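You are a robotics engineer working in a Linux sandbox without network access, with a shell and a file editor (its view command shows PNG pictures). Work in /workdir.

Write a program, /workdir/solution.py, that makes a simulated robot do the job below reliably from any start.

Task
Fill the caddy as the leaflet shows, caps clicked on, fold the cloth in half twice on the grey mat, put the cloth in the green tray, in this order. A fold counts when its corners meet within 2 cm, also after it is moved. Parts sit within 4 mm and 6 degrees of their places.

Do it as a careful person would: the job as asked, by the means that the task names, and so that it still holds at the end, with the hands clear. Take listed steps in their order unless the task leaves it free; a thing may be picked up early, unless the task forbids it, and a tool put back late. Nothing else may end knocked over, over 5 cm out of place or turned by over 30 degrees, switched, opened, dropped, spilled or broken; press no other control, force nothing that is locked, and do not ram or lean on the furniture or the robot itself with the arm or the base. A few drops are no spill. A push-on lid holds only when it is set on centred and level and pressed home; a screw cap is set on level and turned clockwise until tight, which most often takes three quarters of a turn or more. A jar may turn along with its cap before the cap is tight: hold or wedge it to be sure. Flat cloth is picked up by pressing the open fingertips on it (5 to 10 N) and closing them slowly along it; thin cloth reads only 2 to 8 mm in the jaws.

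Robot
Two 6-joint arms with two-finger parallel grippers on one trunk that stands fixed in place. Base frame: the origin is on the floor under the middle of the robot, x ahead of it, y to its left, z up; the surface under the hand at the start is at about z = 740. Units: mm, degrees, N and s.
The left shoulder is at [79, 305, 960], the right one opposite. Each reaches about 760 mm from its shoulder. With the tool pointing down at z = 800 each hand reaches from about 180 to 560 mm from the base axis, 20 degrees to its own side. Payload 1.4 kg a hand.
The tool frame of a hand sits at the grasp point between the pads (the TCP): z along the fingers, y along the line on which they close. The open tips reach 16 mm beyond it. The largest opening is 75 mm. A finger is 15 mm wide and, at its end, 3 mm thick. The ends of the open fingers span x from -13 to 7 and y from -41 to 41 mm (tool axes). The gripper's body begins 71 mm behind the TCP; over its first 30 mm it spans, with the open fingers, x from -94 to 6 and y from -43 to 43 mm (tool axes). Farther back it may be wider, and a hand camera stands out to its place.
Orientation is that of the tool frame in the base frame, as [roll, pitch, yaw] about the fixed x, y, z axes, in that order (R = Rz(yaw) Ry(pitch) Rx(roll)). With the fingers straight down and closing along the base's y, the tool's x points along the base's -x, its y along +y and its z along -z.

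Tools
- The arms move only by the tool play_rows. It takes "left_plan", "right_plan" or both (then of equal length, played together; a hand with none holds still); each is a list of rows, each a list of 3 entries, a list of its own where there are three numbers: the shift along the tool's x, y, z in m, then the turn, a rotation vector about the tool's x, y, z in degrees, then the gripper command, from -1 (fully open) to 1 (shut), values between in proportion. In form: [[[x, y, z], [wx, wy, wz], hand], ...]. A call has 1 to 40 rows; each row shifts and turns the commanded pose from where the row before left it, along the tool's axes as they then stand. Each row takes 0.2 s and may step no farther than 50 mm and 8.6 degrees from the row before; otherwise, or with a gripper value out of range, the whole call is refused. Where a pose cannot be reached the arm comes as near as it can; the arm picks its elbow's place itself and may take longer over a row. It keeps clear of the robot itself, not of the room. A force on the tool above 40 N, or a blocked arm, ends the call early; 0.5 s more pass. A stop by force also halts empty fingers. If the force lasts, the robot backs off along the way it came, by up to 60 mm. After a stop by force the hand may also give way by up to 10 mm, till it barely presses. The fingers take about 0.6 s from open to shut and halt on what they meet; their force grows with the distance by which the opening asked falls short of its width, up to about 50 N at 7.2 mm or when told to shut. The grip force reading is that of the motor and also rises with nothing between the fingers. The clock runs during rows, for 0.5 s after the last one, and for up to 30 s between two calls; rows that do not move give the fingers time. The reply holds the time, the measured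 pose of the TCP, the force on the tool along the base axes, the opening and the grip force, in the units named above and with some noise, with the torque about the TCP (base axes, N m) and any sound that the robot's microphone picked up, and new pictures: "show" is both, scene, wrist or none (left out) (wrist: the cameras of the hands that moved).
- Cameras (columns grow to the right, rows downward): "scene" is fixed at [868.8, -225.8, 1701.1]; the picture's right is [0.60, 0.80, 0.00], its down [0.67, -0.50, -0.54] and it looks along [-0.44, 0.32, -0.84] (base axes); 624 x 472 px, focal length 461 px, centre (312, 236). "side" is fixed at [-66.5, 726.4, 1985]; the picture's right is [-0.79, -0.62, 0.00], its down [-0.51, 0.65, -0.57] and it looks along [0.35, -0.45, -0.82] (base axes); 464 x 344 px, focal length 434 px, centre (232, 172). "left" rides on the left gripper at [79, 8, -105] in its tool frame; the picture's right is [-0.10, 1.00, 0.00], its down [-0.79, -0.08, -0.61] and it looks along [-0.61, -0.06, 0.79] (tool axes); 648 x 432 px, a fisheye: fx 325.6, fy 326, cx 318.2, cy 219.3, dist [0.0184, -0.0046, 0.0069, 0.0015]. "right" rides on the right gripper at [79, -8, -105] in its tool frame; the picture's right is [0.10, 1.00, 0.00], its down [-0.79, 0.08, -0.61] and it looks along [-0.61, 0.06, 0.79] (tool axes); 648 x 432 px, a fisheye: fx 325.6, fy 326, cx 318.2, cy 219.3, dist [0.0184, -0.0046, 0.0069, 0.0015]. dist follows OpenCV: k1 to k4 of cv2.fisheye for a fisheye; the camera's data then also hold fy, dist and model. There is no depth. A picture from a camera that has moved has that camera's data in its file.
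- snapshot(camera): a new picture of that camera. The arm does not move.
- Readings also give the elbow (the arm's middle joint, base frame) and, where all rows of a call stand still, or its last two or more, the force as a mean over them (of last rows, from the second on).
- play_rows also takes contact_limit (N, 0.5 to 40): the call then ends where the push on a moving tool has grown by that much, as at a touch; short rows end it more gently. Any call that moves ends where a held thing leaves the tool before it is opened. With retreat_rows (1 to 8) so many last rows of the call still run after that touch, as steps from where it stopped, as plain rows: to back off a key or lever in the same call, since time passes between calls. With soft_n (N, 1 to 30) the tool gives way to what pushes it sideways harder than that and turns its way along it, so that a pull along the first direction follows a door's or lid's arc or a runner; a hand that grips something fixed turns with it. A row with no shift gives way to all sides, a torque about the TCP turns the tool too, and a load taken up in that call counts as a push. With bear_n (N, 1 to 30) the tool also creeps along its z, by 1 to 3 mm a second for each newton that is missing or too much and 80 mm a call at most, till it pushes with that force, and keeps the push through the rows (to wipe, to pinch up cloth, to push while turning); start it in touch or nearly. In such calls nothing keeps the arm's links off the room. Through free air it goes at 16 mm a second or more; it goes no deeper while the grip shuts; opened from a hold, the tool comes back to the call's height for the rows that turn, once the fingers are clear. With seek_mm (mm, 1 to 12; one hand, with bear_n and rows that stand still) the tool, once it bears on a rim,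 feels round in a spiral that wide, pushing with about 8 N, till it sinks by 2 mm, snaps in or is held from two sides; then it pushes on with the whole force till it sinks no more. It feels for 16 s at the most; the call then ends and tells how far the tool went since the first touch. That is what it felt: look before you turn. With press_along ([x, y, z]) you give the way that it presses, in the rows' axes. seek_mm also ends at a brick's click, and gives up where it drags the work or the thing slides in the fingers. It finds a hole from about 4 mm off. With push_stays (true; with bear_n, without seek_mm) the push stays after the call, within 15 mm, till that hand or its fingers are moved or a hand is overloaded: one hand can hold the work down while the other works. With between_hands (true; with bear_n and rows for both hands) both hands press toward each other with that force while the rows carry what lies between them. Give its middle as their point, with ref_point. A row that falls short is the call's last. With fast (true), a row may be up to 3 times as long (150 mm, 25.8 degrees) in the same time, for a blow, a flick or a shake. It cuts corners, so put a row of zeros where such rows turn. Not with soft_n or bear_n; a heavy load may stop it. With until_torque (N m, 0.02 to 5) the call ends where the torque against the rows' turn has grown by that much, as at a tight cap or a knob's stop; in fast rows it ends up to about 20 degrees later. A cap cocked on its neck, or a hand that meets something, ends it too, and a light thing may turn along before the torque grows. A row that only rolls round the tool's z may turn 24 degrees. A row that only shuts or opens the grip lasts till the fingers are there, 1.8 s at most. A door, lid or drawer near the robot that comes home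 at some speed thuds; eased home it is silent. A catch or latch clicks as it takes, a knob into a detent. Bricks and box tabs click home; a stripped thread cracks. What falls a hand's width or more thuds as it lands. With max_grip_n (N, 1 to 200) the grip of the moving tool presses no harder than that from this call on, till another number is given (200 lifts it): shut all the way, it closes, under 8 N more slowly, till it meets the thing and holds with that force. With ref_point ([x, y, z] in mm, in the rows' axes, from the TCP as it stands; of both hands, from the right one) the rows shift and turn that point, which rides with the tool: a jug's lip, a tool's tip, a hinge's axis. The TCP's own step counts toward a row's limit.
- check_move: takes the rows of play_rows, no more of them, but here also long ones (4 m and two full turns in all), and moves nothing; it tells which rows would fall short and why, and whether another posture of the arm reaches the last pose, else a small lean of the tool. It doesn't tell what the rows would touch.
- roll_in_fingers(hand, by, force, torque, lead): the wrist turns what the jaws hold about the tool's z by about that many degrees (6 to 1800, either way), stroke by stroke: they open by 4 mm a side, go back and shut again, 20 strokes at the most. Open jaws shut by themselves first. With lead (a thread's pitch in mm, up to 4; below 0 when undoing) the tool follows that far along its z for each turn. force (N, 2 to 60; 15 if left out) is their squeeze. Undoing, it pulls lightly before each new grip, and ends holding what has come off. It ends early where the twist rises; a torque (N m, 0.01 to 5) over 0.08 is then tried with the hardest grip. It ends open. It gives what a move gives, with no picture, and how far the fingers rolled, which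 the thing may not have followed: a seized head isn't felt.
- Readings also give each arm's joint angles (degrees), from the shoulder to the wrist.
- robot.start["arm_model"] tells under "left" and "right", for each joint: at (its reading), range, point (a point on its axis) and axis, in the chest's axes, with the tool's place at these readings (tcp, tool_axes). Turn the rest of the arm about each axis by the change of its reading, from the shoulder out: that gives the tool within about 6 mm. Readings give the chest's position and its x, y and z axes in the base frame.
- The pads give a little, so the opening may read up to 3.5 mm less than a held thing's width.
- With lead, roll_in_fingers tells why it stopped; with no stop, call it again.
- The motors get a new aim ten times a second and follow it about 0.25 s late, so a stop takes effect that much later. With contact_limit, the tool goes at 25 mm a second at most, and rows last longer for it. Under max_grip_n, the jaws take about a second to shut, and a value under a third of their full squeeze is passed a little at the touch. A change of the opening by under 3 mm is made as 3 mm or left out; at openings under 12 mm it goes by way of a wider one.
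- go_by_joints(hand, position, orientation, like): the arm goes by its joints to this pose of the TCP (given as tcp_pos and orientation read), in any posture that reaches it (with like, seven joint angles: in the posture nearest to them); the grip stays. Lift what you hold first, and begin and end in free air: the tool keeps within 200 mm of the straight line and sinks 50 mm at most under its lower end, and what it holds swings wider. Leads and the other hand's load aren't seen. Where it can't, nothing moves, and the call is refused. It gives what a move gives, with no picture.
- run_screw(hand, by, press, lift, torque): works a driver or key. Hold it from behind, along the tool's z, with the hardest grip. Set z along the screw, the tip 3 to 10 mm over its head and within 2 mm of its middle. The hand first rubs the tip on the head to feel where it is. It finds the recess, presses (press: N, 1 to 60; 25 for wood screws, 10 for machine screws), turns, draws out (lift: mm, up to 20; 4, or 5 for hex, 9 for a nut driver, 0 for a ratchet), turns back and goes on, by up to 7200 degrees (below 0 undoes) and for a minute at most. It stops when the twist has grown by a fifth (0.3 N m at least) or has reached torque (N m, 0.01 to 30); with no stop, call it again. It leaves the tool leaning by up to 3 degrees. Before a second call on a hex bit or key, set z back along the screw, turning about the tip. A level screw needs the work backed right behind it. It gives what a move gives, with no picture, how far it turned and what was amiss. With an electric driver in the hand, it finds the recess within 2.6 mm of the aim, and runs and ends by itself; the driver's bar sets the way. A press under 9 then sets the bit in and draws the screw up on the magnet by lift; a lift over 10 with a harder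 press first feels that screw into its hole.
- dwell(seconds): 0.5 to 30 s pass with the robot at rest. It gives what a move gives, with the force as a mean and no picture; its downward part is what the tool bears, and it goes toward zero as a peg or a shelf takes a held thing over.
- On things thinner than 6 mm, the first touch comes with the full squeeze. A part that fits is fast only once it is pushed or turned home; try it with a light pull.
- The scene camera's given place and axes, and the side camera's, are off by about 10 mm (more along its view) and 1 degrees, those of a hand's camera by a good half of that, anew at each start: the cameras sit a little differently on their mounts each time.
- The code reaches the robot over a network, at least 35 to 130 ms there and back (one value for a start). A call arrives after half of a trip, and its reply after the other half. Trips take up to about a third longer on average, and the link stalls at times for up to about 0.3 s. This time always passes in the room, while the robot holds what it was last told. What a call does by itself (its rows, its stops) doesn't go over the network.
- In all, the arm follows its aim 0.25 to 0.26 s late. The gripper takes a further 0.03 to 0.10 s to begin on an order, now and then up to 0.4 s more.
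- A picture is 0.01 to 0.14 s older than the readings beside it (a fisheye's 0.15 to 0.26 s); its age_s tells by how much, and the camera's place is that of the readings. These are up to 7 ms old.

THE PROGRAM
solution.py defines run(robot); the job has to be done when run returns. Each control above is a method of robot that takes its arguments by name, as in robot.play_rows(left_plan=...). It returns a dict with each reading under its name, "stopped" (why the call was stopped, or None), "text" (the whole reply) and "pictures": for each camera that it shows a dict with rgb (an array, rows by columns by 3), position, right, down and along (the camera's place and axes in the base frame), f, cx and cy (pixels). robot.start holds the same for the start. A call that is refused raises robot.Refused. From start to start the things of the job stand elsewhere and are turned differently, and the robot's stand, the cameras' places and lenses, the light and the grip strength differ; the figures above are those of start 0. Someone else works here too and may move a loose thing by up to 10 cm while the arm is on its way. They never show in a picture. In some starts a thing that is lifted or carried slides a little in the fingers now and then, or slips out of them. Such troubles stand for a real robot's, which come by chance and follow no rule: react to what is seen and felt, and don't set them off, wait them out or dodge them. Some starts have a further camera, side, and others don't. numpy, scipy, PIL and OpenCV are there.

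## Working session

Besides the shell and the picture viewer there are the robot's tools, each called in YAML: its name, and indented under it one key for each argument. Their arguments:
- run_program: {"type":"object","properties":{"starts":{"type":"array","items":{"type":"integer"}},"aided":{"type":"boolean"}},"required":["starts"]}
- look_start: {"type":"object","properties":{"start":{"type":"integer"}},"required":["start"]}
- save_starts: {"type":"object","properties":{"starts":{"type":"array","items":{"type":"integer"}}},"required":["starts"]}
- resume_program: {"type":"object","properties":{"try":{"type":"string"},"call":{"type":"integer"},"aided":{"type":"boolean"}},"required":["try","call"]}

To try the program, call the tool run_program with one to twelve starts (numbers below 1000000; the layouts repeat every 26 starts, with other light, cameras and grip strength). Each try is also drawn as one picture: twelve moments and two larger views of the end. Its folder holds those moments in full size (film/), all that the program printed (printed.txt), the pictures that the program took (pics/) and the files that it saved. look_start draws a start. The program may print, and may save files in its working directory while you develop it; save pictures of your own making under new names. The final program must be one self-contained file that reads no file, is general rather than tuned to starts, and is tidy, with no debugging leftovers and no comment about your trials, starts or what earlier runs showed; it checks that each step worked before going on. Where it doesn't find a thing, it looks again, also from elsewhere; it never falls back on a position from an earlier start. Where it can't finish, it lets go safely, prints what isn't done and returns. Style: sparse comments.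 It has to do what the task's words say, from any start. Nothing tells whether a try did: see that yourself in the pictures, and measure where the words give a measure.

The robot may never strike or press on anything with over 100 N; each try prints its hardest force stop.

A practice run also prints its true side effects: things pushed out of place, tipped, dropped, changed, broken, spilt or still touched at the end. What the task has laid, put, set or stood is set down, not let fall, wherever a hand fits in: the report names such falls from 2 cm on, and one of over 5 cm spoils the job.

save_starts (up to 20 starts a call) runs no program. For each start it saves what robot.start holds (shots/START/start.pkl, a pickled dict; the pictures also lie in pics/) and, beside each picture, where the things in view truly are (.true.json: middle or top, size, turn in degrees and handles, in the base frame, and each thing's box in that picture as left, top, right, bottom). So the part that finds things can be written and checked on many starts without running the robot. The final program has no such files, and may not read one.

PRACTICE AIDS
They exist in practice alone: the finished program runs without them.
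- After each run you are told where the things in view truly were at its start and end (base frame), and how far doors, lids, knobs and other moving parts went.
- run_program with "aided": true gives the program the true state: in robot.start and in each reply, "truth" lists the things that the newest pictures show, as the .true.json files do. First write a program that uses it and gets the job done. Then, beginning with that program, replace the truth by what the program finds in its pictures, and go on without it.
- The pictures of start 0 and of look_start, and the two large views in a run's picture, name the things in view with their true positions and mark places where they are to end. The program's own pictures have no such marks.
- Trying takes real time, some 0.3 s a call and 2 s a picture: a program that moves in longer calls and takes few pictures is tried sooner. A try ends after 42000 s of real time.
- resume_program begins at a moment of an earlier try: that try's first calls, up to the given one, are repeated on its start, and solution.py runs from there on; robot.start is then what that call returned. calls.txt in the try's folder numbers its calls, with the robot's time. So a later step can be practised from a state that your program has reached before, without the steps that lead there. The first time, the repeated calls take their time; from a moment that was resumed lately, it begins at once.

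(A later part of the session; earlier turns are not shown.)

```bash
cd /workdir; cat > t73.py <<'E'
import glob,re,sys,numpy as np
for r in range(int(sys.argv[1]),int(sys.argv[2])+1):
  for d in sorted(glob.glob(f'runs/{r}_start*'),key=lambda d:int(d.split('start')[1].split('_')[0])):
    t=open(d+'/out.txt',errors='ignore').read()
    s=''
    for c in sys.argv[3:]:
        L=re.findall(r'    c%s (\[.*?\]) outmost (None|\[.*?\]) top (None|\[.*?\]) (\[.*?\])'%c,t)
        f=lambda x:'-' if x=='None' else ','.join('%d'%float(v) for v in x.strip('[]').split())
        if L: s+=' c%s: '%c+' > '.join(f(l[3])+'('+f(l[2])+')' for l in L)
    if s: print(d[5:].replace('_start','/'),s)
E
python3 t73.py 149 152 30 21
```

```text
149/0  c30: -2,2(-3,4) c21: -11,1(-10,-6)
149/1  c21: -7,0(-6,-2) > 0,7(218,210) > 0,7(215,215)
149/2  c30: -23,-2(-17,-17) > -14,9(-14,8) > -10,-3(-9,-5) c21: -10,-1(-9,-4)
149/4  c30: -8,-4(-7,-5) c21: -6,2(-5,1)
149/13  c30: -12,-2(-11,-3) c21: -8,-6(-9,-4)
149/15  c30: -8,-10(-9,-10) c21: -4,-8(-3,-10) > -5,-5(-3,-2)
149/18  c30: -13,-3(-12,-3) c21: -8,-6(-4,0)
149/20  c21: -4,-7(8,-23) > -3,10(-26,19) > -40,-31(9,-17) > -45,-27(7,-21) > -50,-21(-5,2) > -21,50(190,188) > -21,50(190,211) > -19,51(191,218) > -18,53(192,221) > -18,53(197,217)
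149/22  c21: -7,-1(-5,-3) > -1,7(207,214)
149/23  c21: -18,2(-13,-9) > -11,16(-6,6) > 16,11(181,233) > 16,11(194,225) > 16,11(204,222)
149/24  c21: -8,-2(-6,-3) > -2,8(209,216)
150/0  c30: -2,2(-33,17) c21: -8,3(-9,0)
150/2  c30: -13,-4(-13,-6) c21: -4,-11(-5,-9)
150/3  c30: -12,-4(-11,-3) c21: -9,-6(-6,-6)
150/4  c30: -8,-4(-8,-6) c21: -3,-2(-3,-2)
150/12  c30: -11,-2(-10,-3) c21: -14,0(-12,-2)
150/14  c30: -10,-3(-10,-3) c21: -7,-2(-7,-4)
150/18  c30: -10,-7(-10,-8) c21: -8,-8(-9,-9)
150/22  c30: -9,-4(-11,-4) c21: -10,-4(-8,-5)
150/24  c30: -1,3(-32,17) c21: -9,3(-9,1)
151/0  c30: -2,4(-35,18) > 3,-19(-28,14) > 5,-25(-21,0) > 8,-27(-17,3) > 9,-30(-21,6) c21: -14,1(-13,0)
151/1  c30: -11,1(-3,0) c21: -6,-7(-6,-6)
151/3  c30: -10,-2(-9,-1) c21: -10,-5(-8,-5)
151/4  c30: -9,-4(-9,-5) c21: -7,-4(-6,-6) > -7,-4(-6,-4)
151/5  c30: -11,-1(-12,-1) c21: -8,-9(-9,-10) > -7,2(-6,3)
151/14  c30: -9,-3(-8,-2) c21: -7,-2(-6,-3)
151/15  c30: -3,5(-2,1) c21: -21,8(-13,-4) > -19,12(-10,1)
151/18  c30: -10,-3(-10,-5) c21: -11,-6(-10,-8) > -9,-1(-8,0)
151/22  c30: -7,-17(-7,-14) > -7,-4(-8,-4) c21: -21,1(-20,13) > -17,-9(-14,4) > -16,-12(-14,2)
151/23  c30: 1,0(-29,18) > 8,-18(-27,9) > 14,-31(-15,-3) > 15,-31(-13,-2) c21: -28,12(-19,-1) > -22,15(-10,2)
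151/24  c30: -10,-2(-10,-3) c21: -18,-3(-2,1)
152/3  c30: -11,-1(-10,-2) > -5,-3(-5,-3) c21: -6,-2(-6,-3)
152/4  c30: -57,16(-26,-24) c21: -26,-27(-22,5)
152/12  c30: -23,-6(-30,6) c21: 49,30(46,30)
152/13  c30: 25,-81(6,-78) c21: 56,42(55,44)
152/14  c30: -8,-2(-6,-2) > -8,-1(-6,-2) > -7,-2(-6,-2) > -5,-2(-3,-3) > -5,-1(-4,-2) c21: -8,-1(-7,-3) > -7,-1(-6,-2) > -6,0(-5,0)
152/22  c30: -34,2(-43,-5) c21: -23,-12(-40,-11)
152/24  c30: -7,-6(-7,-5) > -3,-3(-3,-2) c21: -11,0(-7,-4) > -6,-1(-2,-2)
152/29  c30: -11,0(-9,1) > -8,-1(-7,-2) > -6,-2(-5,-1) > -6,-2(-4,-2) > -6,-2(-5,-2) c21: -8,-6(-9,-6) > -4,-1(-4,0)
152/30  c30: -9,-1(-10,1) > -8,0(-6,0) > -7,0(-5,0) > -7,0(-6,0) > -6,-1(-6,0) c21: -8,0(-6,-1) > -6,0(-5,0)
152/38  c30: -10,-23(-22,-18) c21: -7,-9(-10,-7)
152/40  c30: -4,0(-5,0) c21: -8,-5(-7,-6) > -6,0(-4,0)
```

```bash
cd /workdir && cat t34.py | cut -c1-260; cat t72.py | cut -c1-260; python3 t72.py 147 | cut -c1-150
```

```text
# offline reach test of the cloth stages over layouts (perfect perception, no contact)
import sys, re, numpy as np, off, camlib
src = open('solution.py').read(); G = {'__name__': 'x'}; exec(src, G); globals().update({k: v for k, v in G.items() if k[0] != '_'})
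import os; os.makedirs('tmp/mock', exist_ok=True); os.chdir('tmp/mock')
if len(sys.argv) > 1: G['_K'].update(eval(sys.argv[1]))
class Fake(Folder):
    worst = 0; tight = 99
    def play(s, orders, grips=None, **o):
        for a, O in orders.items():
            if not np.isfinite(O).all(): raise Stuck('nan')
            s.worst = max(s.worst, np.degrees(np.arccos(-a.tool(np.array(O)).R[:, 2, 2])).max() if a.tool(O[-1]).p[2] < 800 else 0)
            a.order = np.array(O[-1]); a.q = a.order - STICTION * a.lead
            if grips is not None: a.grip = grips[-1]; a.opening = max(4, (1 - a.grip) * 37.5)
        s.tight = min(s.tight, gap(s.left.solids(), s.right.balls(s.right.q, s.right.opening)))
    def look(s, a):
        import types; return types.SimpleNamespace(pose=a.tool() * a.mount)
    def tell(s, *a): pass
    def shot(s, *a): pass
    def rear(s, *a): pass
    def fingers(s, *a): pass
    def find(s, t): pass
    def straddle(s, *a): Folder.straddle(s, *a); return True
    def posture(s, arm, spot, way, *a, **k): s.last = (arm.side, spot.round(), round(bearing(way)), a[0]); return Folder.posture(s, arm, spot, way, *a, **k)
    def corners(s): return np.full((4, 3), 999.)
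    def near_corners(s): return dict(zip(s.arms, [s.on_mat(max(-160, 285 - s.mat.p[0]), y) for y in (154, -154)] if hasattr(s, 'flipped') else s.Q))
    def left_behind(s, *a): return False
    def watch(s, a, p, o=200 * UP):
        v = Folder.watch(s, a, p, o); print(" ov%.0f" % norm(((a.tool() * a.mount).p - p - o)[:2]), end=""); return v
G["blueness"] = lambda *a: 1; G["top_corner"] = lambda v, c, o: c - 20 * o; G["_K"]["slides"] = 1; G['cloth_corner'] = lambda v, c, *a: c; G['log'] = lambda *a: print('   ', *a, end='') if 'drape' in a[0] or 'site' in a[0] or 'tray' in a[0] else None
for S in eval(sys.argv[2]) if len(sys.argv) > 2 else range(26):
    b = Fake.__new__(Fake); b.__dict__.update(undump('/workdir/tmp/cal/3.pkl')); T = camlib.truth(S)
    for a in b.arms: a.q = PARK[a.side].copy(); a.order = a.q.copy()
    b.mat = flat(*T['grey mat']['top'][:2], MAT); b.tray = Thing('tray', TRAY, 'green'); b.tray.pose = flat(*T['tray']['top'][:2], TABLE, T['tray']['yaw'])
    b.caddy = Thing('caddy', CADDY); b.caddy.pose = flat(*T['marker caddy']['centre'][:2], TABLE, T['marker caddy']['yaw']); b.things = [b.tray, b.caddy]; b.markers = [Thing(i, MARKER, i) for i in INKS]; b.bottle = Thing('b', BOTTLE); b.eraser = Thing('e', ERA
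    for t in b.markers + [b.bottle, b.eraser]: t.pose = b.seat(t).poses()[0]; b.things.append(t)
    b.fixtures = [box(-2000, 2000, -2000, 2000, 0, TABLE + 22)]; C = np.array(T['cloth']['own_corners'], float); C[:, 2] = MAT; b.Q = np.roll(C, -np.argmax(C[:, 1] - C[:, 0]), 0)
    print(S, end=' ')
    for name in ('fold_once', 'fold_again', 'stow'):
        b.worst, b.tight = 0, 99
        try: getattr(b, name)(); print(name[-4:], 'tilt %.0f gap %.0f' % (b.worst, b.tight), end=' | '); b.park(b.left); b.park(b.right)
        except Stuck as e:
            import traceback; print(name, 'STUCK', e, [f.name for f in traceback.extract_tb(e.__traceback__)][-3:], b.last, end=''); break
    print()
import glob,re,sys
rows=[]
for d in glob.glob('runs/1[45][0-9]_start*'):
    r=int(d[5:8])
    if r<int(sys.argv[1]): continue
    t=open(d+'/out.txt',errors='ignore').read();i=t.find('\nlaid')
    if i<0: continue
    P=re.findall(r'end left .*? ([\d.]+) [\d.]+ err (\S+)\n +pinch left tilt (\d+) z (\S+) (\S+) -> \S+ inner slid (\S+) opening (\S+)',t[:i]);I=re.findall(r'insets \[(.*?)\]',t)
    L=re.search(r'laid\d+ .*?\| *(\S+), *(\S+), *(\S+)\|',t[i:]);F=re.search(r'opened .*?\| *(\S+), *(\S+), *(\S+)\|',t)
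    if not P or not F: continue
    a=[float(x) for x in I[-1].split()];p=P[-1]
    rows.append(((a[0]**2+a[1]**2)**.5,'%s n%d w%.0f t%s z%s,%s sl%s op%s in%.0f,%.0f lz%s F%s,%s'%(d[5:].replace('_start','/'),len(P),float(p[0]),*p[2:],*a,L.group(3),F.group(1),F.group(2))))
rows.sort()
for k in range(0,len(rows),2): print(' || '.join('%.0f %-62s'%r for r in rows[k:k+2]))Traceback (most recent call last):
  File "/workdir/t72.py", line 12, in <module>
    rows.append(((a[0]**2+a[1]**2)**.5,'%s n%d w%.0f t%s z%s,%s sl%s op%s in%.0f,%.0f lz%s F%s,%s'%(d[5:].replace('_start','/'),len(P),float(p[0]),*p[2:],*a,L.group(3),F.group(1),F.group(2))))
                                                                                                                                                             ^^^^^^^
AttributeError: 'NoneType' object has no attribute 'group'
```

```bash
cd /workdir && sed -i 's/if not P or not F: continue/if not P or not F or not L: continue/' t72.py && python3 t72.py 148 | cut -c1-150; python3 - <<'E'
import camlib,numpy as np
for S in range(26):
    T=camlib.truth(S);m=np.array(T['grey mat']['top'][:2]);C=np.array(T['cloth']['own_corners'],float)[:,:2];C=np.roll(C,-np.argmax(C[:,1]-C[:,0]),0)
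    d=C[0]-C[1]
    print('%2d mat %d,%d NL %d,%d NR %d,%d yaw %.0f'%(S,*m,*(C[0]-m),*(C[1]-m),np.degrees(np.arctan2(d[1],d[0]))-90),end=' || ' if S%2==0 else '\n')
E
```

```text
28 148/5 n1 w34 t6 z-1.9,0.9 sl1.3 op4.1 in26,-10 lz15 F-7,-11    || 28 150/14 n1 w34 t1 z-0.2,0.5 sl2.8 op2.0 in20,-20 lz8 F-6,-9    
28 149/22 n1 w34 t2 z-0.6,0.2 sl1.3 op1.6 in21,-19 lz14 F-3,-10   || 28 152/24 n1 w34 t2 z-0.4,0.5 sl1.0 op1.6 in19,-21 lz11 F-6,-8   
29 148/15 n1 w34 t5 z-2.1,0.7 sl3.3 op2.2 in19,-22 lz12 F0,-14    || 29 149/24 n1 w34 t2 z-0.8,-0.0 sl1.7 op1.6 in19,-22 lz11 F-5,-7  
29 151/24 n1 w34 t2 z-0.6,0.3 sl1.7 op1.6 in19,-22 lz9 F-6,-8     || 30 149/4 n1 w34 t2 z-0.9,-0.4 sl2.2 op2.5 in21,-21 lz12 F-3,-8   
30 150/18 n1 w34 t2 z-0.8,0.0 sl2.2 op1.9 in21,-21 lz9 F-3,-12    || 30 152/30 n1 w34 t2 z-0.2,0.4 sl2.5 op1.6 in21,-21 lz9 F-6,-7    
30 150/3 n1 w42 t4 z-1.7,0.7 sl3.3 op2.0 in20,-22 lz11 F-6,-11    || 30 151/15 n1 w34 t4 z-2.2,0.5 sl3.4 op2.2 in19,-23 lz10 F-5,2    
30 148/23 n2 w38 t5 z-1.9,0.8 sl4.0 op1.9 in26,15 lz6 F4,-9       || 30 149/18 n1 w34 t2 z-0.6,0.2 sl2.4 op1.9 in21,-22 lz10 F-8,-11  
30 150/22 n1 w34 t2 z-0.8,0.5 sl2.0 op1.6 in22,-21 lz11 F-4,-9    || 30 150/4 n1 w34 t2 z-0.6,0.2 sl1.8 op2.1 in21,-22 lz10 F-3,-9    
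30 152/14 n1 w34 t2 z-0.7,0.3 sl2.9 op2.2 in21,-22 lz10 F-6,-8    || 30 149/13 n1 w34 t1 z0.4,0.9 sl2.2 op2.0 in20,-23 lz9 F-7,-10    
30 151/3 n1 w46 t5 z-1.5,0.9 sl3.1 op2.0 in20,-23 lz10 F-6,-8     || 30 152/3 n1 w46 t5 z-1.9,0.6 sl2.5 op2.2 in20,-23 lz9 F-8,-8     
31 149/15 n1 w34 t5 z-2.1,0.8 sl3.6 op1.8 in19,-24 lz15 F1,-13    || 31 151/14 n1 w34 t2 z-0.8,0.2 sl4.1 op1.6 in22,-22 lz10 F-5,-8   
31 151/22 n1 w34 t2 z-0.5,0.4 sl2.0 op2.3 in22,-22 lz8 F-7,-6     || 31 152/40 n1 w34 t2 z-0.1,0.9 sl1.8 op1.6 in22,-22 lz6 F-2,-4    
31 148/13 n1 w34 t1 z0.6,1.1 sl3.1 op2.0 in21,-23 lz12 F-7,-10    || 31 148/4 n1 w34 t2 z-0.9,-0.3 sl2.3 op2.3 in21,-23 lz10 F-5,-7   
31 151/18 n1 w34 t2 z-0.8,0.2 sl2.8 op1.9 in21,-23 lz11 F-6,-9    || 31 151/4 n1 w34 t2 z-0.9,-0.4 sl2.5 op1.7 in21,-23 lz11 F-4,-9   
31 152/29 n1 w42 t5 z-1.9,0.9 sl2.8 op1.7 in20,-24 lz10 F-9,-7    || 31 151/5 n1 w46 t7 z-1.4,0.9 sl3.1 op3.0 in25,-19 lz11 F-8,-8    
32 148/22 n1 w34 t2 z-0.9,0.3 sl3.0 op2.7 in22,-23 lz10 F-5,-9    || 32 150/12 n1 w34 t2 z1.0,1.7 sl2.1 op1.6 in22,-23 lz9 F-6,-9     
32 150/24 n1 w34 t2 z-0.7,0.2 sl2.9 op2.4 in20,-25 lz20 F-3,2     || 33 151/1 n3 w46 t36 z-2.2,-0.5 sl6.3 op1.7 in23,23 lz15 F-6,-10  
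33 148/18 n1 w34 t2 z-0.9,-0.0 sl2.5 op1.9 in22,-24 lz10 F-7,-9   || 33 149/1 n2 w38 t36 z-2.8,-1.3 sl0.9 op2.5 in25,22 lz3 F13,-1    
33 149/2 n2 w54 t21 z0.1,0.8 sl1.6 op2.2 in22,25 lz8 F-15,-18     || 33 148/0 n1 w34 t7 z-1.0,1.3 sl6.1 op1.9 in26,-21 lz22 F0,-8     
35 148/2 n2 w38 t21 z-0.2,0.6 sl-0.2 op2.2 in24,26 lz5 F-9,-10    || 37 149/20 n1 w38 t6 z-0.3,2.6 sl3.1 op2.6 in36,-7 lz5 F-6,-32    
37 150/2 n3 w46 t21 z0.5,0.9 sl4.3 op1.6 in25,27 lz11 F-3,-13     || 39 150/0 n1 w34 t11 z-0.6,1.7 sl6.1 op1.9 in27,-28 lz31 F-3,0    
40 149/0 n1 w34 t11 z-0.9,1.3 sl7.2 op1.9 in28,-28 lz30 F-3,0     || 42 151/0 n1 w34 t11 z-0.9,1.2 sl8.4 op2.1 in27,-32 lz34 F-4,1    
42 151/23 n1 w42 t5 z-2.2,0.3 sl3.0 op2.4 in27,-32 lz10 F1,4      || 43 149/23 n1 w42 t5 z-2.2,0.4 sl2.4 op1.9 in27,-33 lz8 F-3,-1    
 0 mat 484,45 NL -211,124 NR -172,-179 yaw 7 ||  1 mat 584,-255 NL -151,122 NR -93,-178 yaw 11
 2 mat 484,-5 NL -181,106 NR -151,-197 yaw 6 ||  3 mat 484,-5 NL -191,97 NR -133,-203 yaw 11
 4 mat 484,45 NL -143,144 NR -108,-160 yaw 7 ||  5 mat 434,-105 NL -189,147 NR -152,-157 yaw 7
 6 mat 434,-5 NL -195,144 NR -158,-160 yaw 7 ||  7 mat 484,-55 NL -153,116 NR -121,-188 yaw 6
 8 mat 484,45 NL -122,163 NR -136,-142 yaw -3 ||  9 mat 484,-5 NL -181,141 NR -177,-164 yaw 1
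10 mat 484,-5 NL -139,134 NR -98,-169 yaw 8 || 11 mat 484,-5 NL -181,159 NR -179,-147 yaw 0
12 mat 534,95 NL -171,132 NR -134,-171 yaw 7 || 13 mat 484,45 NL -182,104 NR -151,-200 yaw 6
14 mat 484,-55 NL -122,125 NR -114,-180 yaw 2 || 15 mat 484,-55 NL -200,107 NR -175,-197 yaw 5
16 mat 434,-105 NL -153,113 NR -88,-186 yaw 12 || 17 mat 484,-55 NL -147,101 NR -79,-197 yaw 13
18 mat 584,-5 NL -171,132 NR -134,-171 yaw 7 || 19 mat 484,-5 NL -162,92 NR -91,-205 yaw 13
20 mat 434,-55 NL -220,106 NR -156,-192 yaw 12 || 21 mat 484,-55 NL -129,111 NR -98,-193 yaw 6
22 mat 534,-105 NL -126,149 NR -83,-154 yaw 8 || 23 mat 484,-105 NL -215,118 NR -180,-185 yaw 7
24 mat 434,-105 NL -119,115 NR -94,-189 yaw 5 || 25 mat 484,-55 NL -171,161 NR -129,-142 yaw 8
```

```bash
cd /workdir && for r in 151_start20 150_start5 148_start20; do echo == $r; grep -a -v "^ *$" runs/$r/out.txt | tail -16 | cut -c1-130; done; python3 - <<'E'
import camlib
for S in (20,5):
    T=camlib.truth(S); print({k:[round(x) for x in v['centre'][:2]] for k,v in T.items() if 'centre' in v})
E
```

```text
== 151_start20
end left      70 c3   83, 161,  1| -303, -55, -2| -300, -71,  0| 305 289 top 16 46.1 75.1 err -1.9,0.8
end left      73 c3   83, 161,  1| -303, -55, -2| -300, -71,  0| 305 289 top 16 46.1 75.1 err -2.5,1.7
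     pinch left tilt 9 z 0.8 3.4 -> 2.9 inner slid 0.9 opening 1.7
end right     83 c3   83, 161,  1| -265, -66, 15| -300, -71,  0| 289 289 top 17 1.7 46.1 err -0.3,-0.6
     pinch right tilt 11 z -0.8 0.9 -> 0.6 inner slid 5.1 opening 1.7
   insets [ 32. -25.] [32. 21.] span 279
far left      91 c3   42, 129,  1| -123,   4,251|  -96,  33,233| 280 308 top 252 1.7 1.7 UNSEEN
far right     92 c3   42, 129,  1| -123,   4,251|  -96,  33,233| 280 308 top 252 1.7 1.7 err 2.0,-1.2
  at [ 17. 153.] [  39. -180.]
far left      94 c3   29, 133,  1| -180,   8,179| -138,  34,163| 282 308 top 185 1.7 1.7 err -0.8,2.4
far right     95 c3   29, 133,  1| -180,   8,179| -138,  34,163| 282 308 top 185 1.7 1.7 err 3.2,0.1
  at [ 28. 135.] [   9. -174.]
far left      97 c3   25, 131,  1|  -91,   1, 74|  -95,  23, 61| 286 307 top 78 1.7 1.7 err -0.7,0.2
far right     98 c3   25, 131,  1|  -91,   1, 74|  -95,  23, 61| 286 307 top 78 1.7 1.7 err 1.5,0.7
  at [ 24. 131.] [  11. -175.]
STUCK the cloth is out of reach
== 150_start5
     pinch left tilt 20 z -1.7 0.8 -> 0.7 inner slid -1.6 opening 1.4
end right     24 c3  118, 172,  4| -302, -29, -3| -305, -43,  0| 302 288 top 17 0.0 38.0 err -1.6,0.3
     pinch right tilt 5 z 1.1 1.2 -> 1.3 inner slid 2.7 opening 2.3
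end left      34 c3  118, 172,  4| -302, -29, -3| -281, -19,  0| 282 288 top 17 45.5 2.3 err -1.7,1.4
     pinch left tilt 5 z -1.3 1.2 -> 0.7 inner slid 3.6 opening 1.6
   insets [30. 21.] [ 29. -22.] span 276
far left      47 c3   19, 149,  1| -111,   2,251| -100,  27,231| 284 308 top 258 1.6 2.3 err 0.5,1.7
far right     48 c3   19, 149,  1| -111,   2,251| -100,  27,231| 284 308 top 258 1.6 2.3 err 0.9,-0.3
  at [ 20. 151.] [  29. -159.]
far left      50 c3   -2, 161,  1| -175,   2,183| -142,  29,162| 283 308 top 187 1.6 2.3 err 1.2,0.3
far right     51 c3   -2, 161,  1| -175,   2,183| -142,  29,162| 283 308 top 187 1.6 2.3 err 1.5,-0.2
  at [ -1. 161.] [ -13. -147.]
far left      53 c3   -4, 161,  1|  -84,  -2, 75|  -89,  18, 59| 289 308 top 81 1.6 2.3 err 0.8,0.2
far right     54 c3   -4, 161,  1|  -84,  -2, 75|  -89,  18, 59| 289 308 top 81 1.6 2.3 err 1.9,0.7
  at [ -3. 161.] [ -12. -146.]
STUCK the cloth is out of reach
== 148_start20
     pinch left tilt 8 z 2.2 3.0 -> 2.8 inner slid 3.2 opening 0.0
end right     72 c3   83, 161,  1| -300, -55, -2| -300, -71,  0| 304 289 top 16 0.0 38.0 err -0.0,-0.7
     pinch right tilt 8 z -1.4 0.7 -> 0.4 inner slid 3.3 opening 1.7
end left      82 c3   83, 161,  1| -300, -55, -2| -276, -47,  0| 287 289 top 16 38.0 2.0 err -3.5,-1.2
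     pinch left tilt 12 z 0.6 3.1 -> 2.7 inner slid 4.9 opening 2.0
   insets [33. 16.] [ 31. -23.] span 264
far left      91 c3   46, 115,  1| -202,-116,  1| -119,  42,232| 286 295 top 246 0.9 1.7 err 8.3,-0.1
far right     92 c3   46, 115,  1| -202,-116,  1| -119,  42,232| 286 295 top 246 0.9 1.7 err 4.9,-0.0
  at [ 54. 115.] [  69. -179.]
far left      94 c3   49, 110,  1| -214,-111,  0| -169,  59,162| 201 290 top 176 0.9 1.7 err 6.4,-1.6
far right     95 c3   49, 110,  1| -214,-111,  0| -169,  59,162| 201 290 top 176 0.9 1.7 UNSEEN
  at [ 55. 108.] [  69. -179.]
far left      97 c3   49, 110,  1| -212,-110,  0|  -38,   7, 60| 226 291 top 74 0.9 1.7 err 6.9,-1.1
far right     98 c3   49, 110,  1| -212,-110,  0|  -38,   7, 60| 226 291 top 74 0.9 1.7 UNSEEN
  at [ 56. 109.] [  69. -179.]
STUCK the cloth is out of reach
{'marker caddy': [478, 255], 'black marker': [323, 347], 'blue marker': [323, 435], 'red marker': [323, 305], 'green marker': [323, 391], 'board eraser': [468, 405], 'board spray bottle': [364, 215], 'black marker cap': [289, 151], 'blue marker cap': [383, 150], 'red marker cap': [564, 329], 'green marker cap': [579, 263], 'cloth': [396, -65]}
{'marker caddy': [531, 163], 'black marker': [323, 297], 'blue marker': [323, 385], 'red marker': [323, 255], 'green marker': [323, 341], 'board eraser': [517, 336], 'board spray bottle': [419, 202], 'black marker cap': [343, 101], 'blue marker cap': [231, 158], 'red marker cap': [426, 338], 'green marker cap': [353, 176], 'cloth': [416, -91]}
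```

```bash
cd /workdir && ./var.sh none "[dict()]" dbg cdbg cgo && sed -e '/^    print(S, end/,$d' -e "s#cal/3.pkl'#cal/%d.pkl' % S#" t34.py > t74.py && cat >> t74.py <<'E'
    P={20:((24,131),(11,-175),(32,-25),(32,21),279),5:((-3,161),(-12,-146),(29,-22),(30,21),276)}[S]
    c={b.left:b.on_mat(*P[0]),b.right:b.on_mat(*P[1])}; b.insets={b.left:np.r_[P[2],0],b.right:np.r_[P[3],0]}; b.span=P[4]
    edge=Pose(sum(c.values())/2, rot(2,bearing(c[b.left]-c[b.right])-90))
    for fl in (-1,1):
      b.left.facing,b.right.facing=fl,1
      for via in ((135,130,10),(65,62,32),(20,22,45),(4,7,45)):
        for a in b.arms:
            try: t=b.holding(a,*b.stretched(edge,*via)[a]); print(a.side[0],'%.0f'%slant(t),a.joints(t).round(),end=' ')
            except Stuck: print(a.side,'STUCK',end=' ')
        print()
E
python3 t74.py "{}" "[20,5]"; grep -a -n "left_joint" runs/151_start20/text.txt | tail -1 | cut -c1-300; tail -3 runs/151_start20/calls.txt | cut -c1-200
```

```text
l 0 [-45.  38.  76.  72.  -0.  35.] r 0 [ 21.   6. 119.  53.   1. -56.] 
l 0 [-38.  58.  55.  72.  -0.  20.] r 0 [ 14.  28. 106.  43.   1. -40.] 
l 3 [-34.  71.  39.  73.  -1.  11.] r 0 [ 11.  42.  94.  42.   1. -30.] 
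l 4 [-34.  78.  27.  76.   2.  11.] r 0 [ 11.  47.  89.  42.   1. -31.] 
l 3 [ -34.   25.   96.   63.   -3. -114.] r 0 [ 21.   6. 119.  53.   1. -56.] 
l 29 [ -20.   46.   89.   53.  -29. -114.] r 0 [ 14.  28. 106.  43.   1. -40.] 
l 46 [ -19.   46.  120.  -19.  -27. -114.] r 0 [ 11.  42.  94.  42.   1. -30.] 
l 42 [ -20.   48.  115.  -15.  -21. -114.] r 0 [ 11.  47.  89.  42.   1. -31.] 
l 0 [-53.  27.  92.  62.  -2.  28.] r 0 [ 27.  -3. 129.  53.  -3. -50.] 
l 0 [-44.  44.  81.  56.  -2.  15.] r 0 [ 19.  20. 119.  39.  -3. -36.] 
l 0 [-39.  56.  68.  56.  -2.   7.] r 0 [ 15.  34. 109.  36.  -3. -26.] 
l 0 [-38.  60.  63.  57.  -2.   8.] r 0 [ 14.  39. 105.  35.  -3. -27.] 
l 16 [ -34.   14.  114.   52.  -18. -114.] r 0 [ 27.  -3. 129.  53.  -3. -50.] 
l 36 [ -23.   47.   89.   65.  -33. -114.] r 0 [ 19.  20. 119.  39.  -3. -36.] 
l 45 [ -17.   58.   84.   57.  -44. -114.] r 0 [ 15.  34. 109.  36.  -3. -26.] 
left STUCK r 0 [ 14.  39. 105.  35.  -3. -27.] 
97 193.8 s play_rows
98 194.6 s play_rows
99 196.6 s play_rows
```

```bash
cd /workdir; python3 - <<'E'
import cv2,json,numpy as np,glob
ims=[]
for cam in ('scene','side'):
    f=glob.glob('shots/20/pics/*%s.png'%cam) or glob.glob('start0/pics/*%s.png'%cam)
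    im=cv2.imread(f[0]);J=json.load(open(f[0][:-4]+'.json'))
    im=cv2.resize(im,None,fx=2,fy=2,interpolation=cv2.INTER_CUBIC)
    def px(p):
        d=np.array(p,float)-J['position'];z=d@J['along'];return tuple(int(2*v) for v in (J['cx']+J['f']*(d@J['right'])/z,J['cy']+J['f']*(d@J['down'])/z))
    for z in (785,860): cv2.line(im,px((170,-430,z)),px((170,430,z)),(0,0,255),1)
    ims.append(im[:688,:928])
cv2.imwrite('tmp/a.png',np.hstack(ims))
E
```

```text
(no output)
```

View /workdir/tmp/a.png

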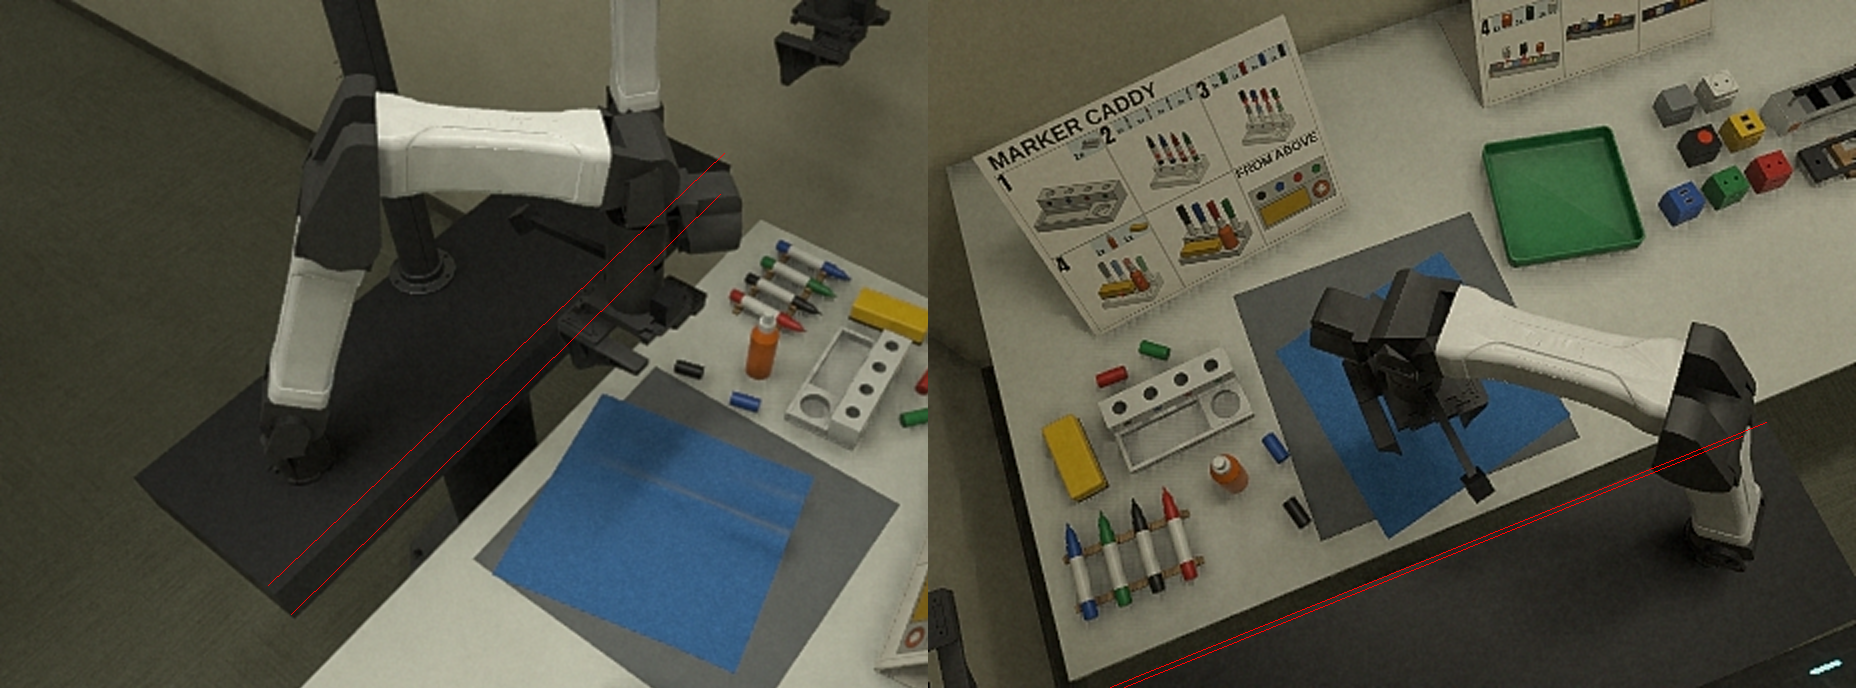

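```bash
cd /workdir && ./uv.sh 151 stack gripped lifted down freed patted STOW | cut -c1-420; for s in 1 18; do grep -a -A14 "^stack" runs/151_start$s/out.txt | grep -a -E "blue|pinch|drape|lifted|^down" | cut -c1-150; done; ./cv.sh 4 runs/151_start1/v_*lifted* runs/151_start18/v_*lifted* runs/151_start3/v_*lifted*
```

```text
0: F1 28,-14|-10,6 stack 1,28,0|-4,4,3|-1,1,7 S28/28 gripped -4,1,-1|-3,0,1|-4,0,18 S19/4 lifted -2,1,-3|-3,0,0|-8,-1,15 S19/8 down -2,2,-4|-3,1,0|-6,1,16 S20/7 freed 1,11,-9|1,-4,1|4,1,4 S18/15 STOW 1,12,-9|0,-4,0|4,-1,4 S19/16
1: F1 -6,-10|-9,-3 stack 9,9,5|-6,-3,2|-5,-1,6 S20/19 gripped 6,4,12|-8,-2,1|-2,-1,13 S20/16 lifted 4,1,12|-7,-3,-3|-4,-3,10 S19/12 down 110,31,23|-6,-10,1|98,29,23 S125/123 freed 108,36,19|-6,-10,0|100,26,11 S124/123 patted 110,33,5|-6,-10,0|104,22,3 S123/123 STOW 99,48,11|-3,-13,0|98,36,5 S119/119
3: F1 -6,-8|-10,4 stack -1,-1,6|1,-3,4|-4,1,8 S9/6 gripped -1,-1,2|0,0,1|-1,0,3 S3/1 lifted -2,1,3|-1,1,1|-3,0,4 S5/3 down -1,0,3|0,0,1|-2,1,4 S5/2 freed 1,0,8|2,-1,6|1,1,9 S9/2 STOW 1,1,6|3,0,5|1,3,8 S9/3
4: F1 -4,-9|-8,2 stack 13,-2,3|6,7,2|-8,0,12 S24/22 gripped 16,1,10|2,1,2|-18,1,23 S37/35 lifted 13,1,14|1,1,2|-24,1,17 S37/37 down 13,2,13|1,1,2|-23,1,20 S37/37 freed 15,11,26|-1,7,12|-9,15,15 S32/25 STOW 13,17,21|-1,4,11|-9,16,7 S30/22
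5: F1 -8,-8|-3,7 stack -2,2,4|-1,2,2|-3,4,8 S9/5 gripped 0,0,3|-1,0,2|-2,1,4 S5/2 lifted -1,1,2|-1,0,1|-3,0,3 S4/3 down -1,-1,2|-1,0,1|-3,0,3 S4/3 freed 1,1,7|1,-1,6|0,3,8 S8/4 STOW 1,1,7|2,-1,6|0,3,8 S8/4
14: F1 -5,-8|-6,4 stack 3,7,3|-7,10,2|-2,5,5 S12/12 gripped 3,0,1|-7,10,2|0,0,2 S14/14 lifted 3,0,2|-8,11,2|0,0,3 S15/15 down 2,-1,1|-6,9,1|0,0,3 S13/13 freed 3,8,3|-5,13,2|2,5,4 S14/14 STOW -1,6,3|-5,9,2|-1,3,4 S11/11
15: F1 -5,2|-3,22 stack 9,-13,0|-4,16,3|-1,3,7 S32/32 gripped 8,-1,8|-10,1,1|-4,1,13 S20/19 lifted 6,-1,9|-8,1,-4|-7,1,10 S20/15 down 6,-1,9|-9,-1,-3|-7,1,11 S20/16 freed 6,-1,20|-10,3,4|-3,0,18 S22/16 patted 9,-12,10|-8,4,1|-1,-3,6 S25/23 STOW 11,-18,18|-6,2,1|3,-8,13 S31/26
18: F1 -6,-9|-7,6 stack 4,3,4|-1,4,2|-6,6,15 S17/10 gripped -3,0,14|-1,0,1|-6,0,13 S14/6 lifted -6,0,12|-1,0,1|-9,1,11 S14/9 stack 5,9,22|2,6,15|-2,5,27 S28/10 gripped 6,1,11|0,1,2|-18,4,38 S42/23 lifted 1,1,12|-1,2,1|-29,5,30 S42/31 down 1,3,12|-1,2,2|-28,5,31 S42/30 freed 4,11,14|-1,8,6|-16,17,26 S35/23 patted 19,26,10|16,23,4|7,35,16 S40/36 STOW 23,21,4|17,18,4|14,31,11 S36/34
20: STUCK the cloth is out of reach
22: F1 -1,-8|-18,7 stack 15,8,6|5,4,4|5,-2,8 S18/17 gripped 11,3,0|1,0,8|2,-1,10 S14/12 lifted 11,3,2|-1,0,7|-1,-1,9 S14/13 down 11,4,18|-1,3,22|-1,4,25 S25/13 freed 13,6,12|2,-1,16|4,10,28 S30/14 patted 16,16,2|5,-1,9|12,8,11 S23/23 STOW 16,16,2|5,-1,9|12,8,11 S23/23
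23: F1 34,-5|-6,20 stack 14,30,0|-1,16,1|-4,3,6 S33/33 gripped 14,8,13|0,11,0|-11,8,8 S25/25 lifted -10,6,85|-2,12,12|-31,1,72 S86/31 stack 21,12,3|4,12,2|-4,6,5 S25/25 gripped 18,-2,21|4,0,2|-8,0,17 S28/26 lifted 11,1,25|3,1,4|-13,-1,13 S27/24 stack 22,8,9|0,10,-3|-1,10,14 S25/23 gripped 11,2,29|4,3,1|-2,1,13 S31/13 lifted 5,-4,28|4,3,2|-5,-1,10 S29/10 stack 14,10,12|-1,8,-3|-4,16,6 S22/19 gripped 16,2,8|2,1,-4|1,7,
24: F1 -6,-8|-14,12 stack 3,1,4|3,4,3|-1,5,6 S8/5 gripped 1,0,3|1,0,2|-1,0,4 S4/3 lifted 0,0,4|1,0,3|-3,0,5 S6/4 down 1,1,4|1,0,3|-2,1,5 S5/4 freed 1,-1,10|1,0,9|1,2,11 S11/4 STOW 1,-1,9|2,-1,7|1,2,9 S9/4
     pinch right tilt 27 z -1.0 -1.1 -> -1.2 inner slid -34.7 opening 3.2
lifted       271 c3  -23,-105, 81|    3,  -2, 12|   -7,   3, -3|   -5,   1, 10| SPREAD 19 xy 12 top 83 75.0 3.1 
   blue 0.00 21
   drape skew -31 tilt 42
down         274 c3  111,-417, 26|  100, -56, 23|  -11,  -3,  1|   90, -49, 23| SPREAD 125 xy 123 top 76 75.0 2.6 
     pinch right tilt 26 z -1.1 -1.9 -> -1.7 inner slid -28.7 opening 3.0
lifted       251 c3  -63,-107, 84|   -4,   4, 12|   -1,   1,  1|   -6,   7, 11| SPREAD 14 xy 9 top 85 75.1 3.0 
   blue 0.74 21
     pinch right tilt 26 z -2.5 -2.7 -> -2.6 inner slid -33.0 opening 4.4
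lifted       269 c3  -75, -98,109|    2,   0, 12|    1,   2,  1|  -17,  24, 30| SPREAD 42 xy 31 top 109 75.1 4.4 
   blue 0.27 21
   drape skew -6 tilt 42
down         271 c3  155,-365, 50|    3,   1, 12|    1,   2,  2|  -16,  23, 31| SPREAD 42 xy 30 top 50 75.1 4.4 Traceback (most recent call last):
  File "<stdin>", line 11, in <module>
  File "/workdir/mont.py", line 5, in mont
    h=max(i.shape[0] for i in ims); w=max(i.shape[1] for i in ims)
ValueError: max() iterable argument is empty
```

View /workdir/tmp/a.png

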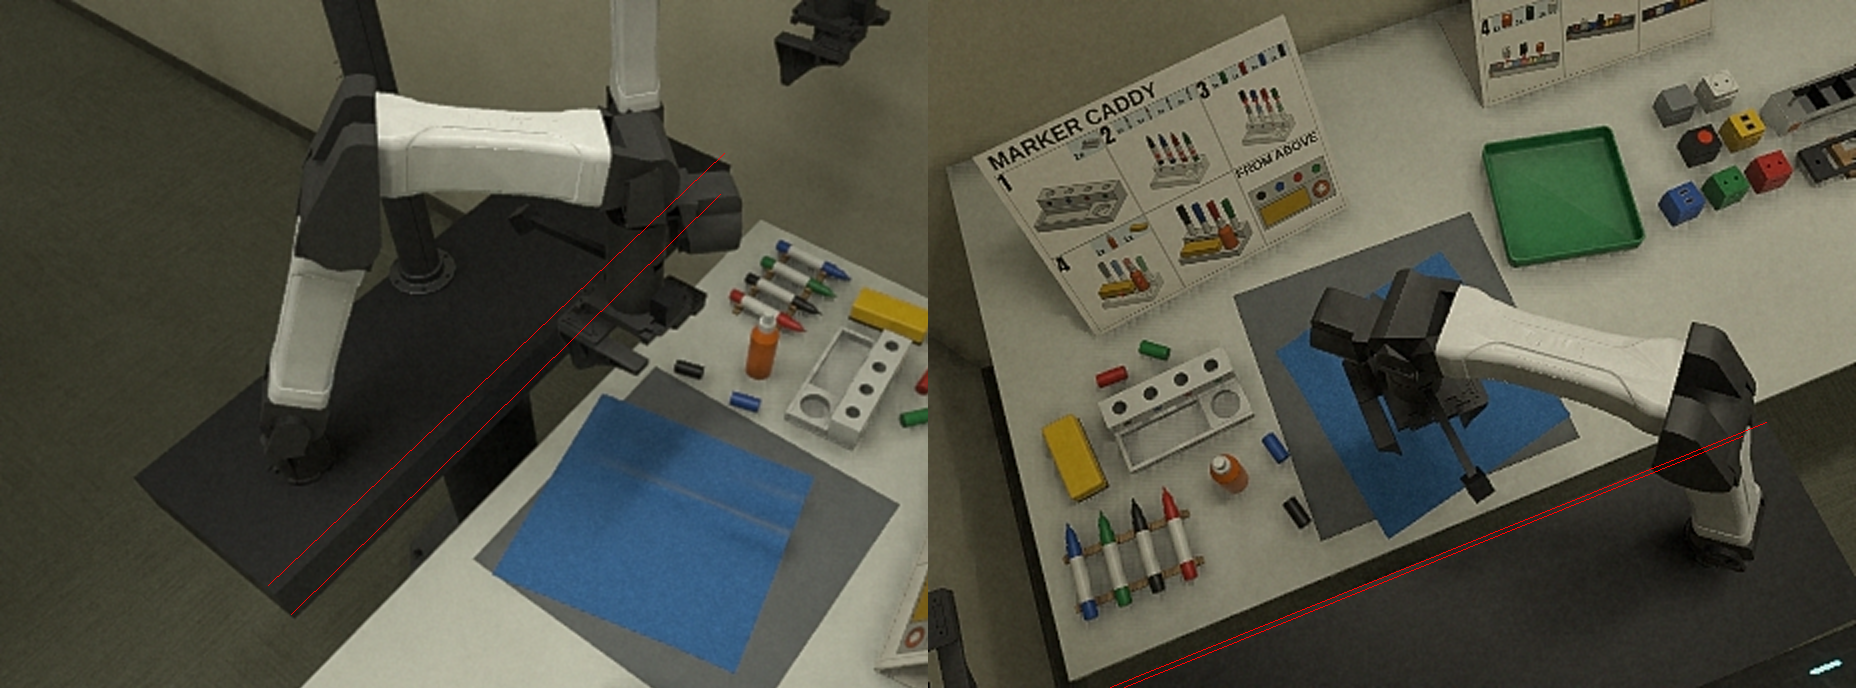

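```bash
cd /workdir && cat cv.sh | cut -c1-200; ls runs/151_start18/ | head -30 | tr '\n' ' '; ./cv.sh 2 '151_start1/v_*lifted*' '151_start18/v_*lifted*' '151_start3/v_*lifted*'
```

```text
#!/bin/bash
# cv.sh cols globs... : montage of scene crops (round the cloth) and wrist pictures
python3 - "$@" <<'PY'
import glob,cv2,sys,numpy as np
from mont import mont
F=[f for g in sys.argv[2:] for f in sorted(glob.glob('runs/'+g),key=lambda f:(f.split('/')[1],f.split('/')[-1][2:]))];ims=[]
for f in F:
    im=cv2.imread(f)
    if '/s_' in f:
        b,g,r=np.moveaxis(im.astype(float),-1,0);n,_,st,c=cv2.connectedComponentsWithStats(np.uint8((b>1.5*r)&(b>1.1*g)&(b>40)));k=1+st[1:,4].argmax() if n>1 else 0;w=int(max(st[k,2],st[k,3],90)*.7)
        x,y=int(st[k,0]+st[k,2]/2),int(st[k,1]+st[k,3]/2);im=cv2.resize(cv2.copyMakeBorder(im,w,w,w,w,0)[y:y+2*w,x:x+2*w],(300,300),interpolation=cv2.INTER_CUBIC)
    else: im=cv2.resize(im[0:400,124:524],(300,300))
    ims.append(np.uint8(255*(im/255.)**.8))
mont(ims,int(sys.argv[1]),'tmp/a.png',1,[f[5:8]+'.'+f.split('/')[1].split('start')[1]+f.split('/')[-1][1:-4] for f in F])
PY
c_009_pre.jpg c_015_base.jpg c_017_put.jpg c_024_seated.jpg c_029_check.jpg c_031_check.jpg calls.txt ck_107_fold-once_258.1.pkl ck_218_fold-again_433.2.pkl ck_327_stow_674.0.pkl film film.png log.pkl out.txt pics printed.txt s_107_fold_once.png s_218_fold_again.png s_327_stow.png solution.py states.pkl text.txt v_044_end-left.jpg v_056_end-right.jpg v_068_far-left.jpg v_069_far-right.jpg v_071_far-left.jpg v_072_far-right.jpg v_074_far-left.jpg v_075_far-right.jpg 
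```

View /workdir/tmp/a.png

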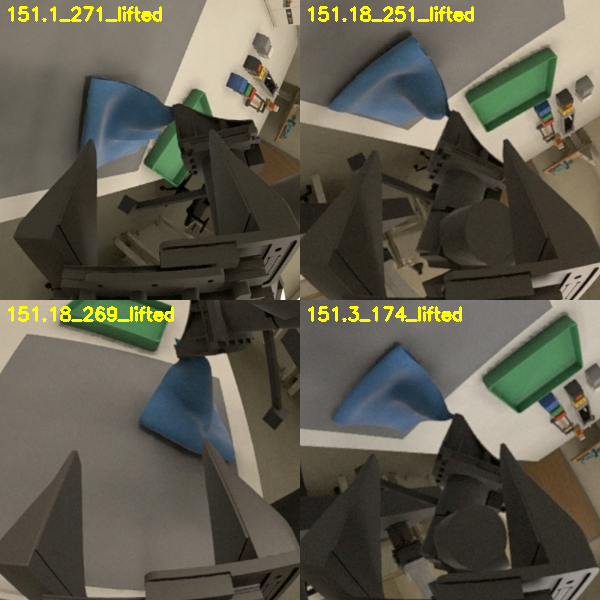

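```bash
cd /workdir && for r in 147 148 149 151; do ./uv.sh $r above FOLD_AGAIN | python3 -c "
import sys,re
for l in sys.stdin:
    h=l.split(':')[0]; l=l.split(' F2 ')[0]; P=re.findall(r'above (\S+?)\|\S+?\|(\S+)',l)
    if P: print('$r/'+h,' > '.join(a.rsplit(',',1)[0]+' '+b for a,b in P))
"; done
```

```text
147/1 3,7 -25,-8,9 > 12,13 -12,2,7 > 20,17 4,8,4
147/3 -12,-1 -23,-2,10 > -7,1 -8,3,10 > -2,-1 -4,0,12
147/8 -9,-2 -10,-3,10 > -7,-1 -6,0,11
147/10 -11,1 -21,-1,10 > -4,6 -8,4,11 > -2,6 -4,3,11
147/11 -7,1 -15,-2,12 > 0,11 -2,12,11 > 1,11 -1,9,10
147/12 1,1 -21,1,10 > 1,1 -5,5,10
147/13 6,1 -13,-3,12 > 6,1 3,4,7
147/14 9,2 1,2,5
148/0 -1,3 -17,-3,5 > -1,4 -6,4,7
148/2 -9,-2 -18,-3,10
148/4 -9,1 -15,2,17 > -4,1 -10,4,18
148/5 -15,2 -23,1,9 > -12,1 -16,-1,8 > -3,6 -6,6,8
148/13 2,8 3,-4,5
148/15 7,11 -6,0,9
148/18 3,-1 -21,3,17 > 4,-1 -6,9,15 > 4,-1 -8,6,16 > 3,-10 -10,-7,15
148/22 -11,5 -19,-4,7 > -8,12 -6,12,9 > -6,8 -5,6,9
148/23 23,-16 -4,-1,10
149/0 7,6 -13,1,20 > 8,-6 -11,-16,19
149/1 8,17 -6,-4,17 > 6,23 -8,2,15
149/2 4,4 -14,4,7 > 4,5 -1,-8,5 > 4,4 0,-1,5
149/4 -2,2 -31,-1,7 > 4,6 -17,0,8 > 5,6 -4,7,7 > 6,3 -3,3,6
149/13 -1,-4 -4,-6,5 > -1,-6 -3,-3,5
149/15 -6,9 -16,0,14 > 0,11 -5,5,12 > 0,11 -4,6,12 > 1,10 -4,4,12 > 1,10 -4,5,13
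149/18 9,9 -6,2,16
149/20 -4,13 -41,-7,6 > -4,13 -35,-5,8 > -1,16 -24,0,12 > -1,16 -23,0,14 > -1,16 -22,1,15
149/22 -9,-11 -36,-9,23 > -6,-6 -26,4,19 > 6,1 -13,8,22 > 11,-1 -8,6,22
149/23 -19,6 -28,-13,18 > -14,0 -18,-17,21 > -1,1 -5,-12,21
149/24 -6,-2 -13,-3,7 > -6,-1 -9,-1,8 > -4,-1 -6,1,6 > -1,1 -3,3,5
151/0 -6,21 -17,-16,6 > -1,25 -6,-1,10 > -1,30 -3,7,7 > 1,28 -1,1,7
151/1 2,1 -23,-16,7 > 9,9 -8,1,6 > 9,9 -5,-1,6
151/3 -11,-1 -22,-1,9 > -7,-1 -12,2,9 > -4,-1 -7,1,9 > -1,-1 -4,1,8
151/4 6,4 -25,13,12 > 13,0 -13,4,9 > 13,-2 -8,0,12
151/5 -15,-1 -26,2,8 > -8,1 -12,4,8 > -6,1 -7,4,8 > -4,1 -5,5,8 > -2,2 -3,4,8
151/14 1,9 -24,1,9 > 1,9 -11,9,5 > 3,8 -2,6,5 > 3,7 -2,5,5 > 3,7 -2,5,5
151/15 2,-12 -13,4,6 > 9,-13 -1,3,7
151/18 4,2 -11,5,14 > 5,2 -6,6,15 > 4,3 -6,6,16 > 4,3 -6,6,15 > 4,3 -6,6,15
151/22 15,8 5,-2,8
151/23 8,22 -24,-11,19 > 13,30 -10,0,8 > 13,30 -6,3,6 > 14,30 -4,3,6
151/24 -8,-2 -16,-1,9 > 3,1 -1,5,6
```

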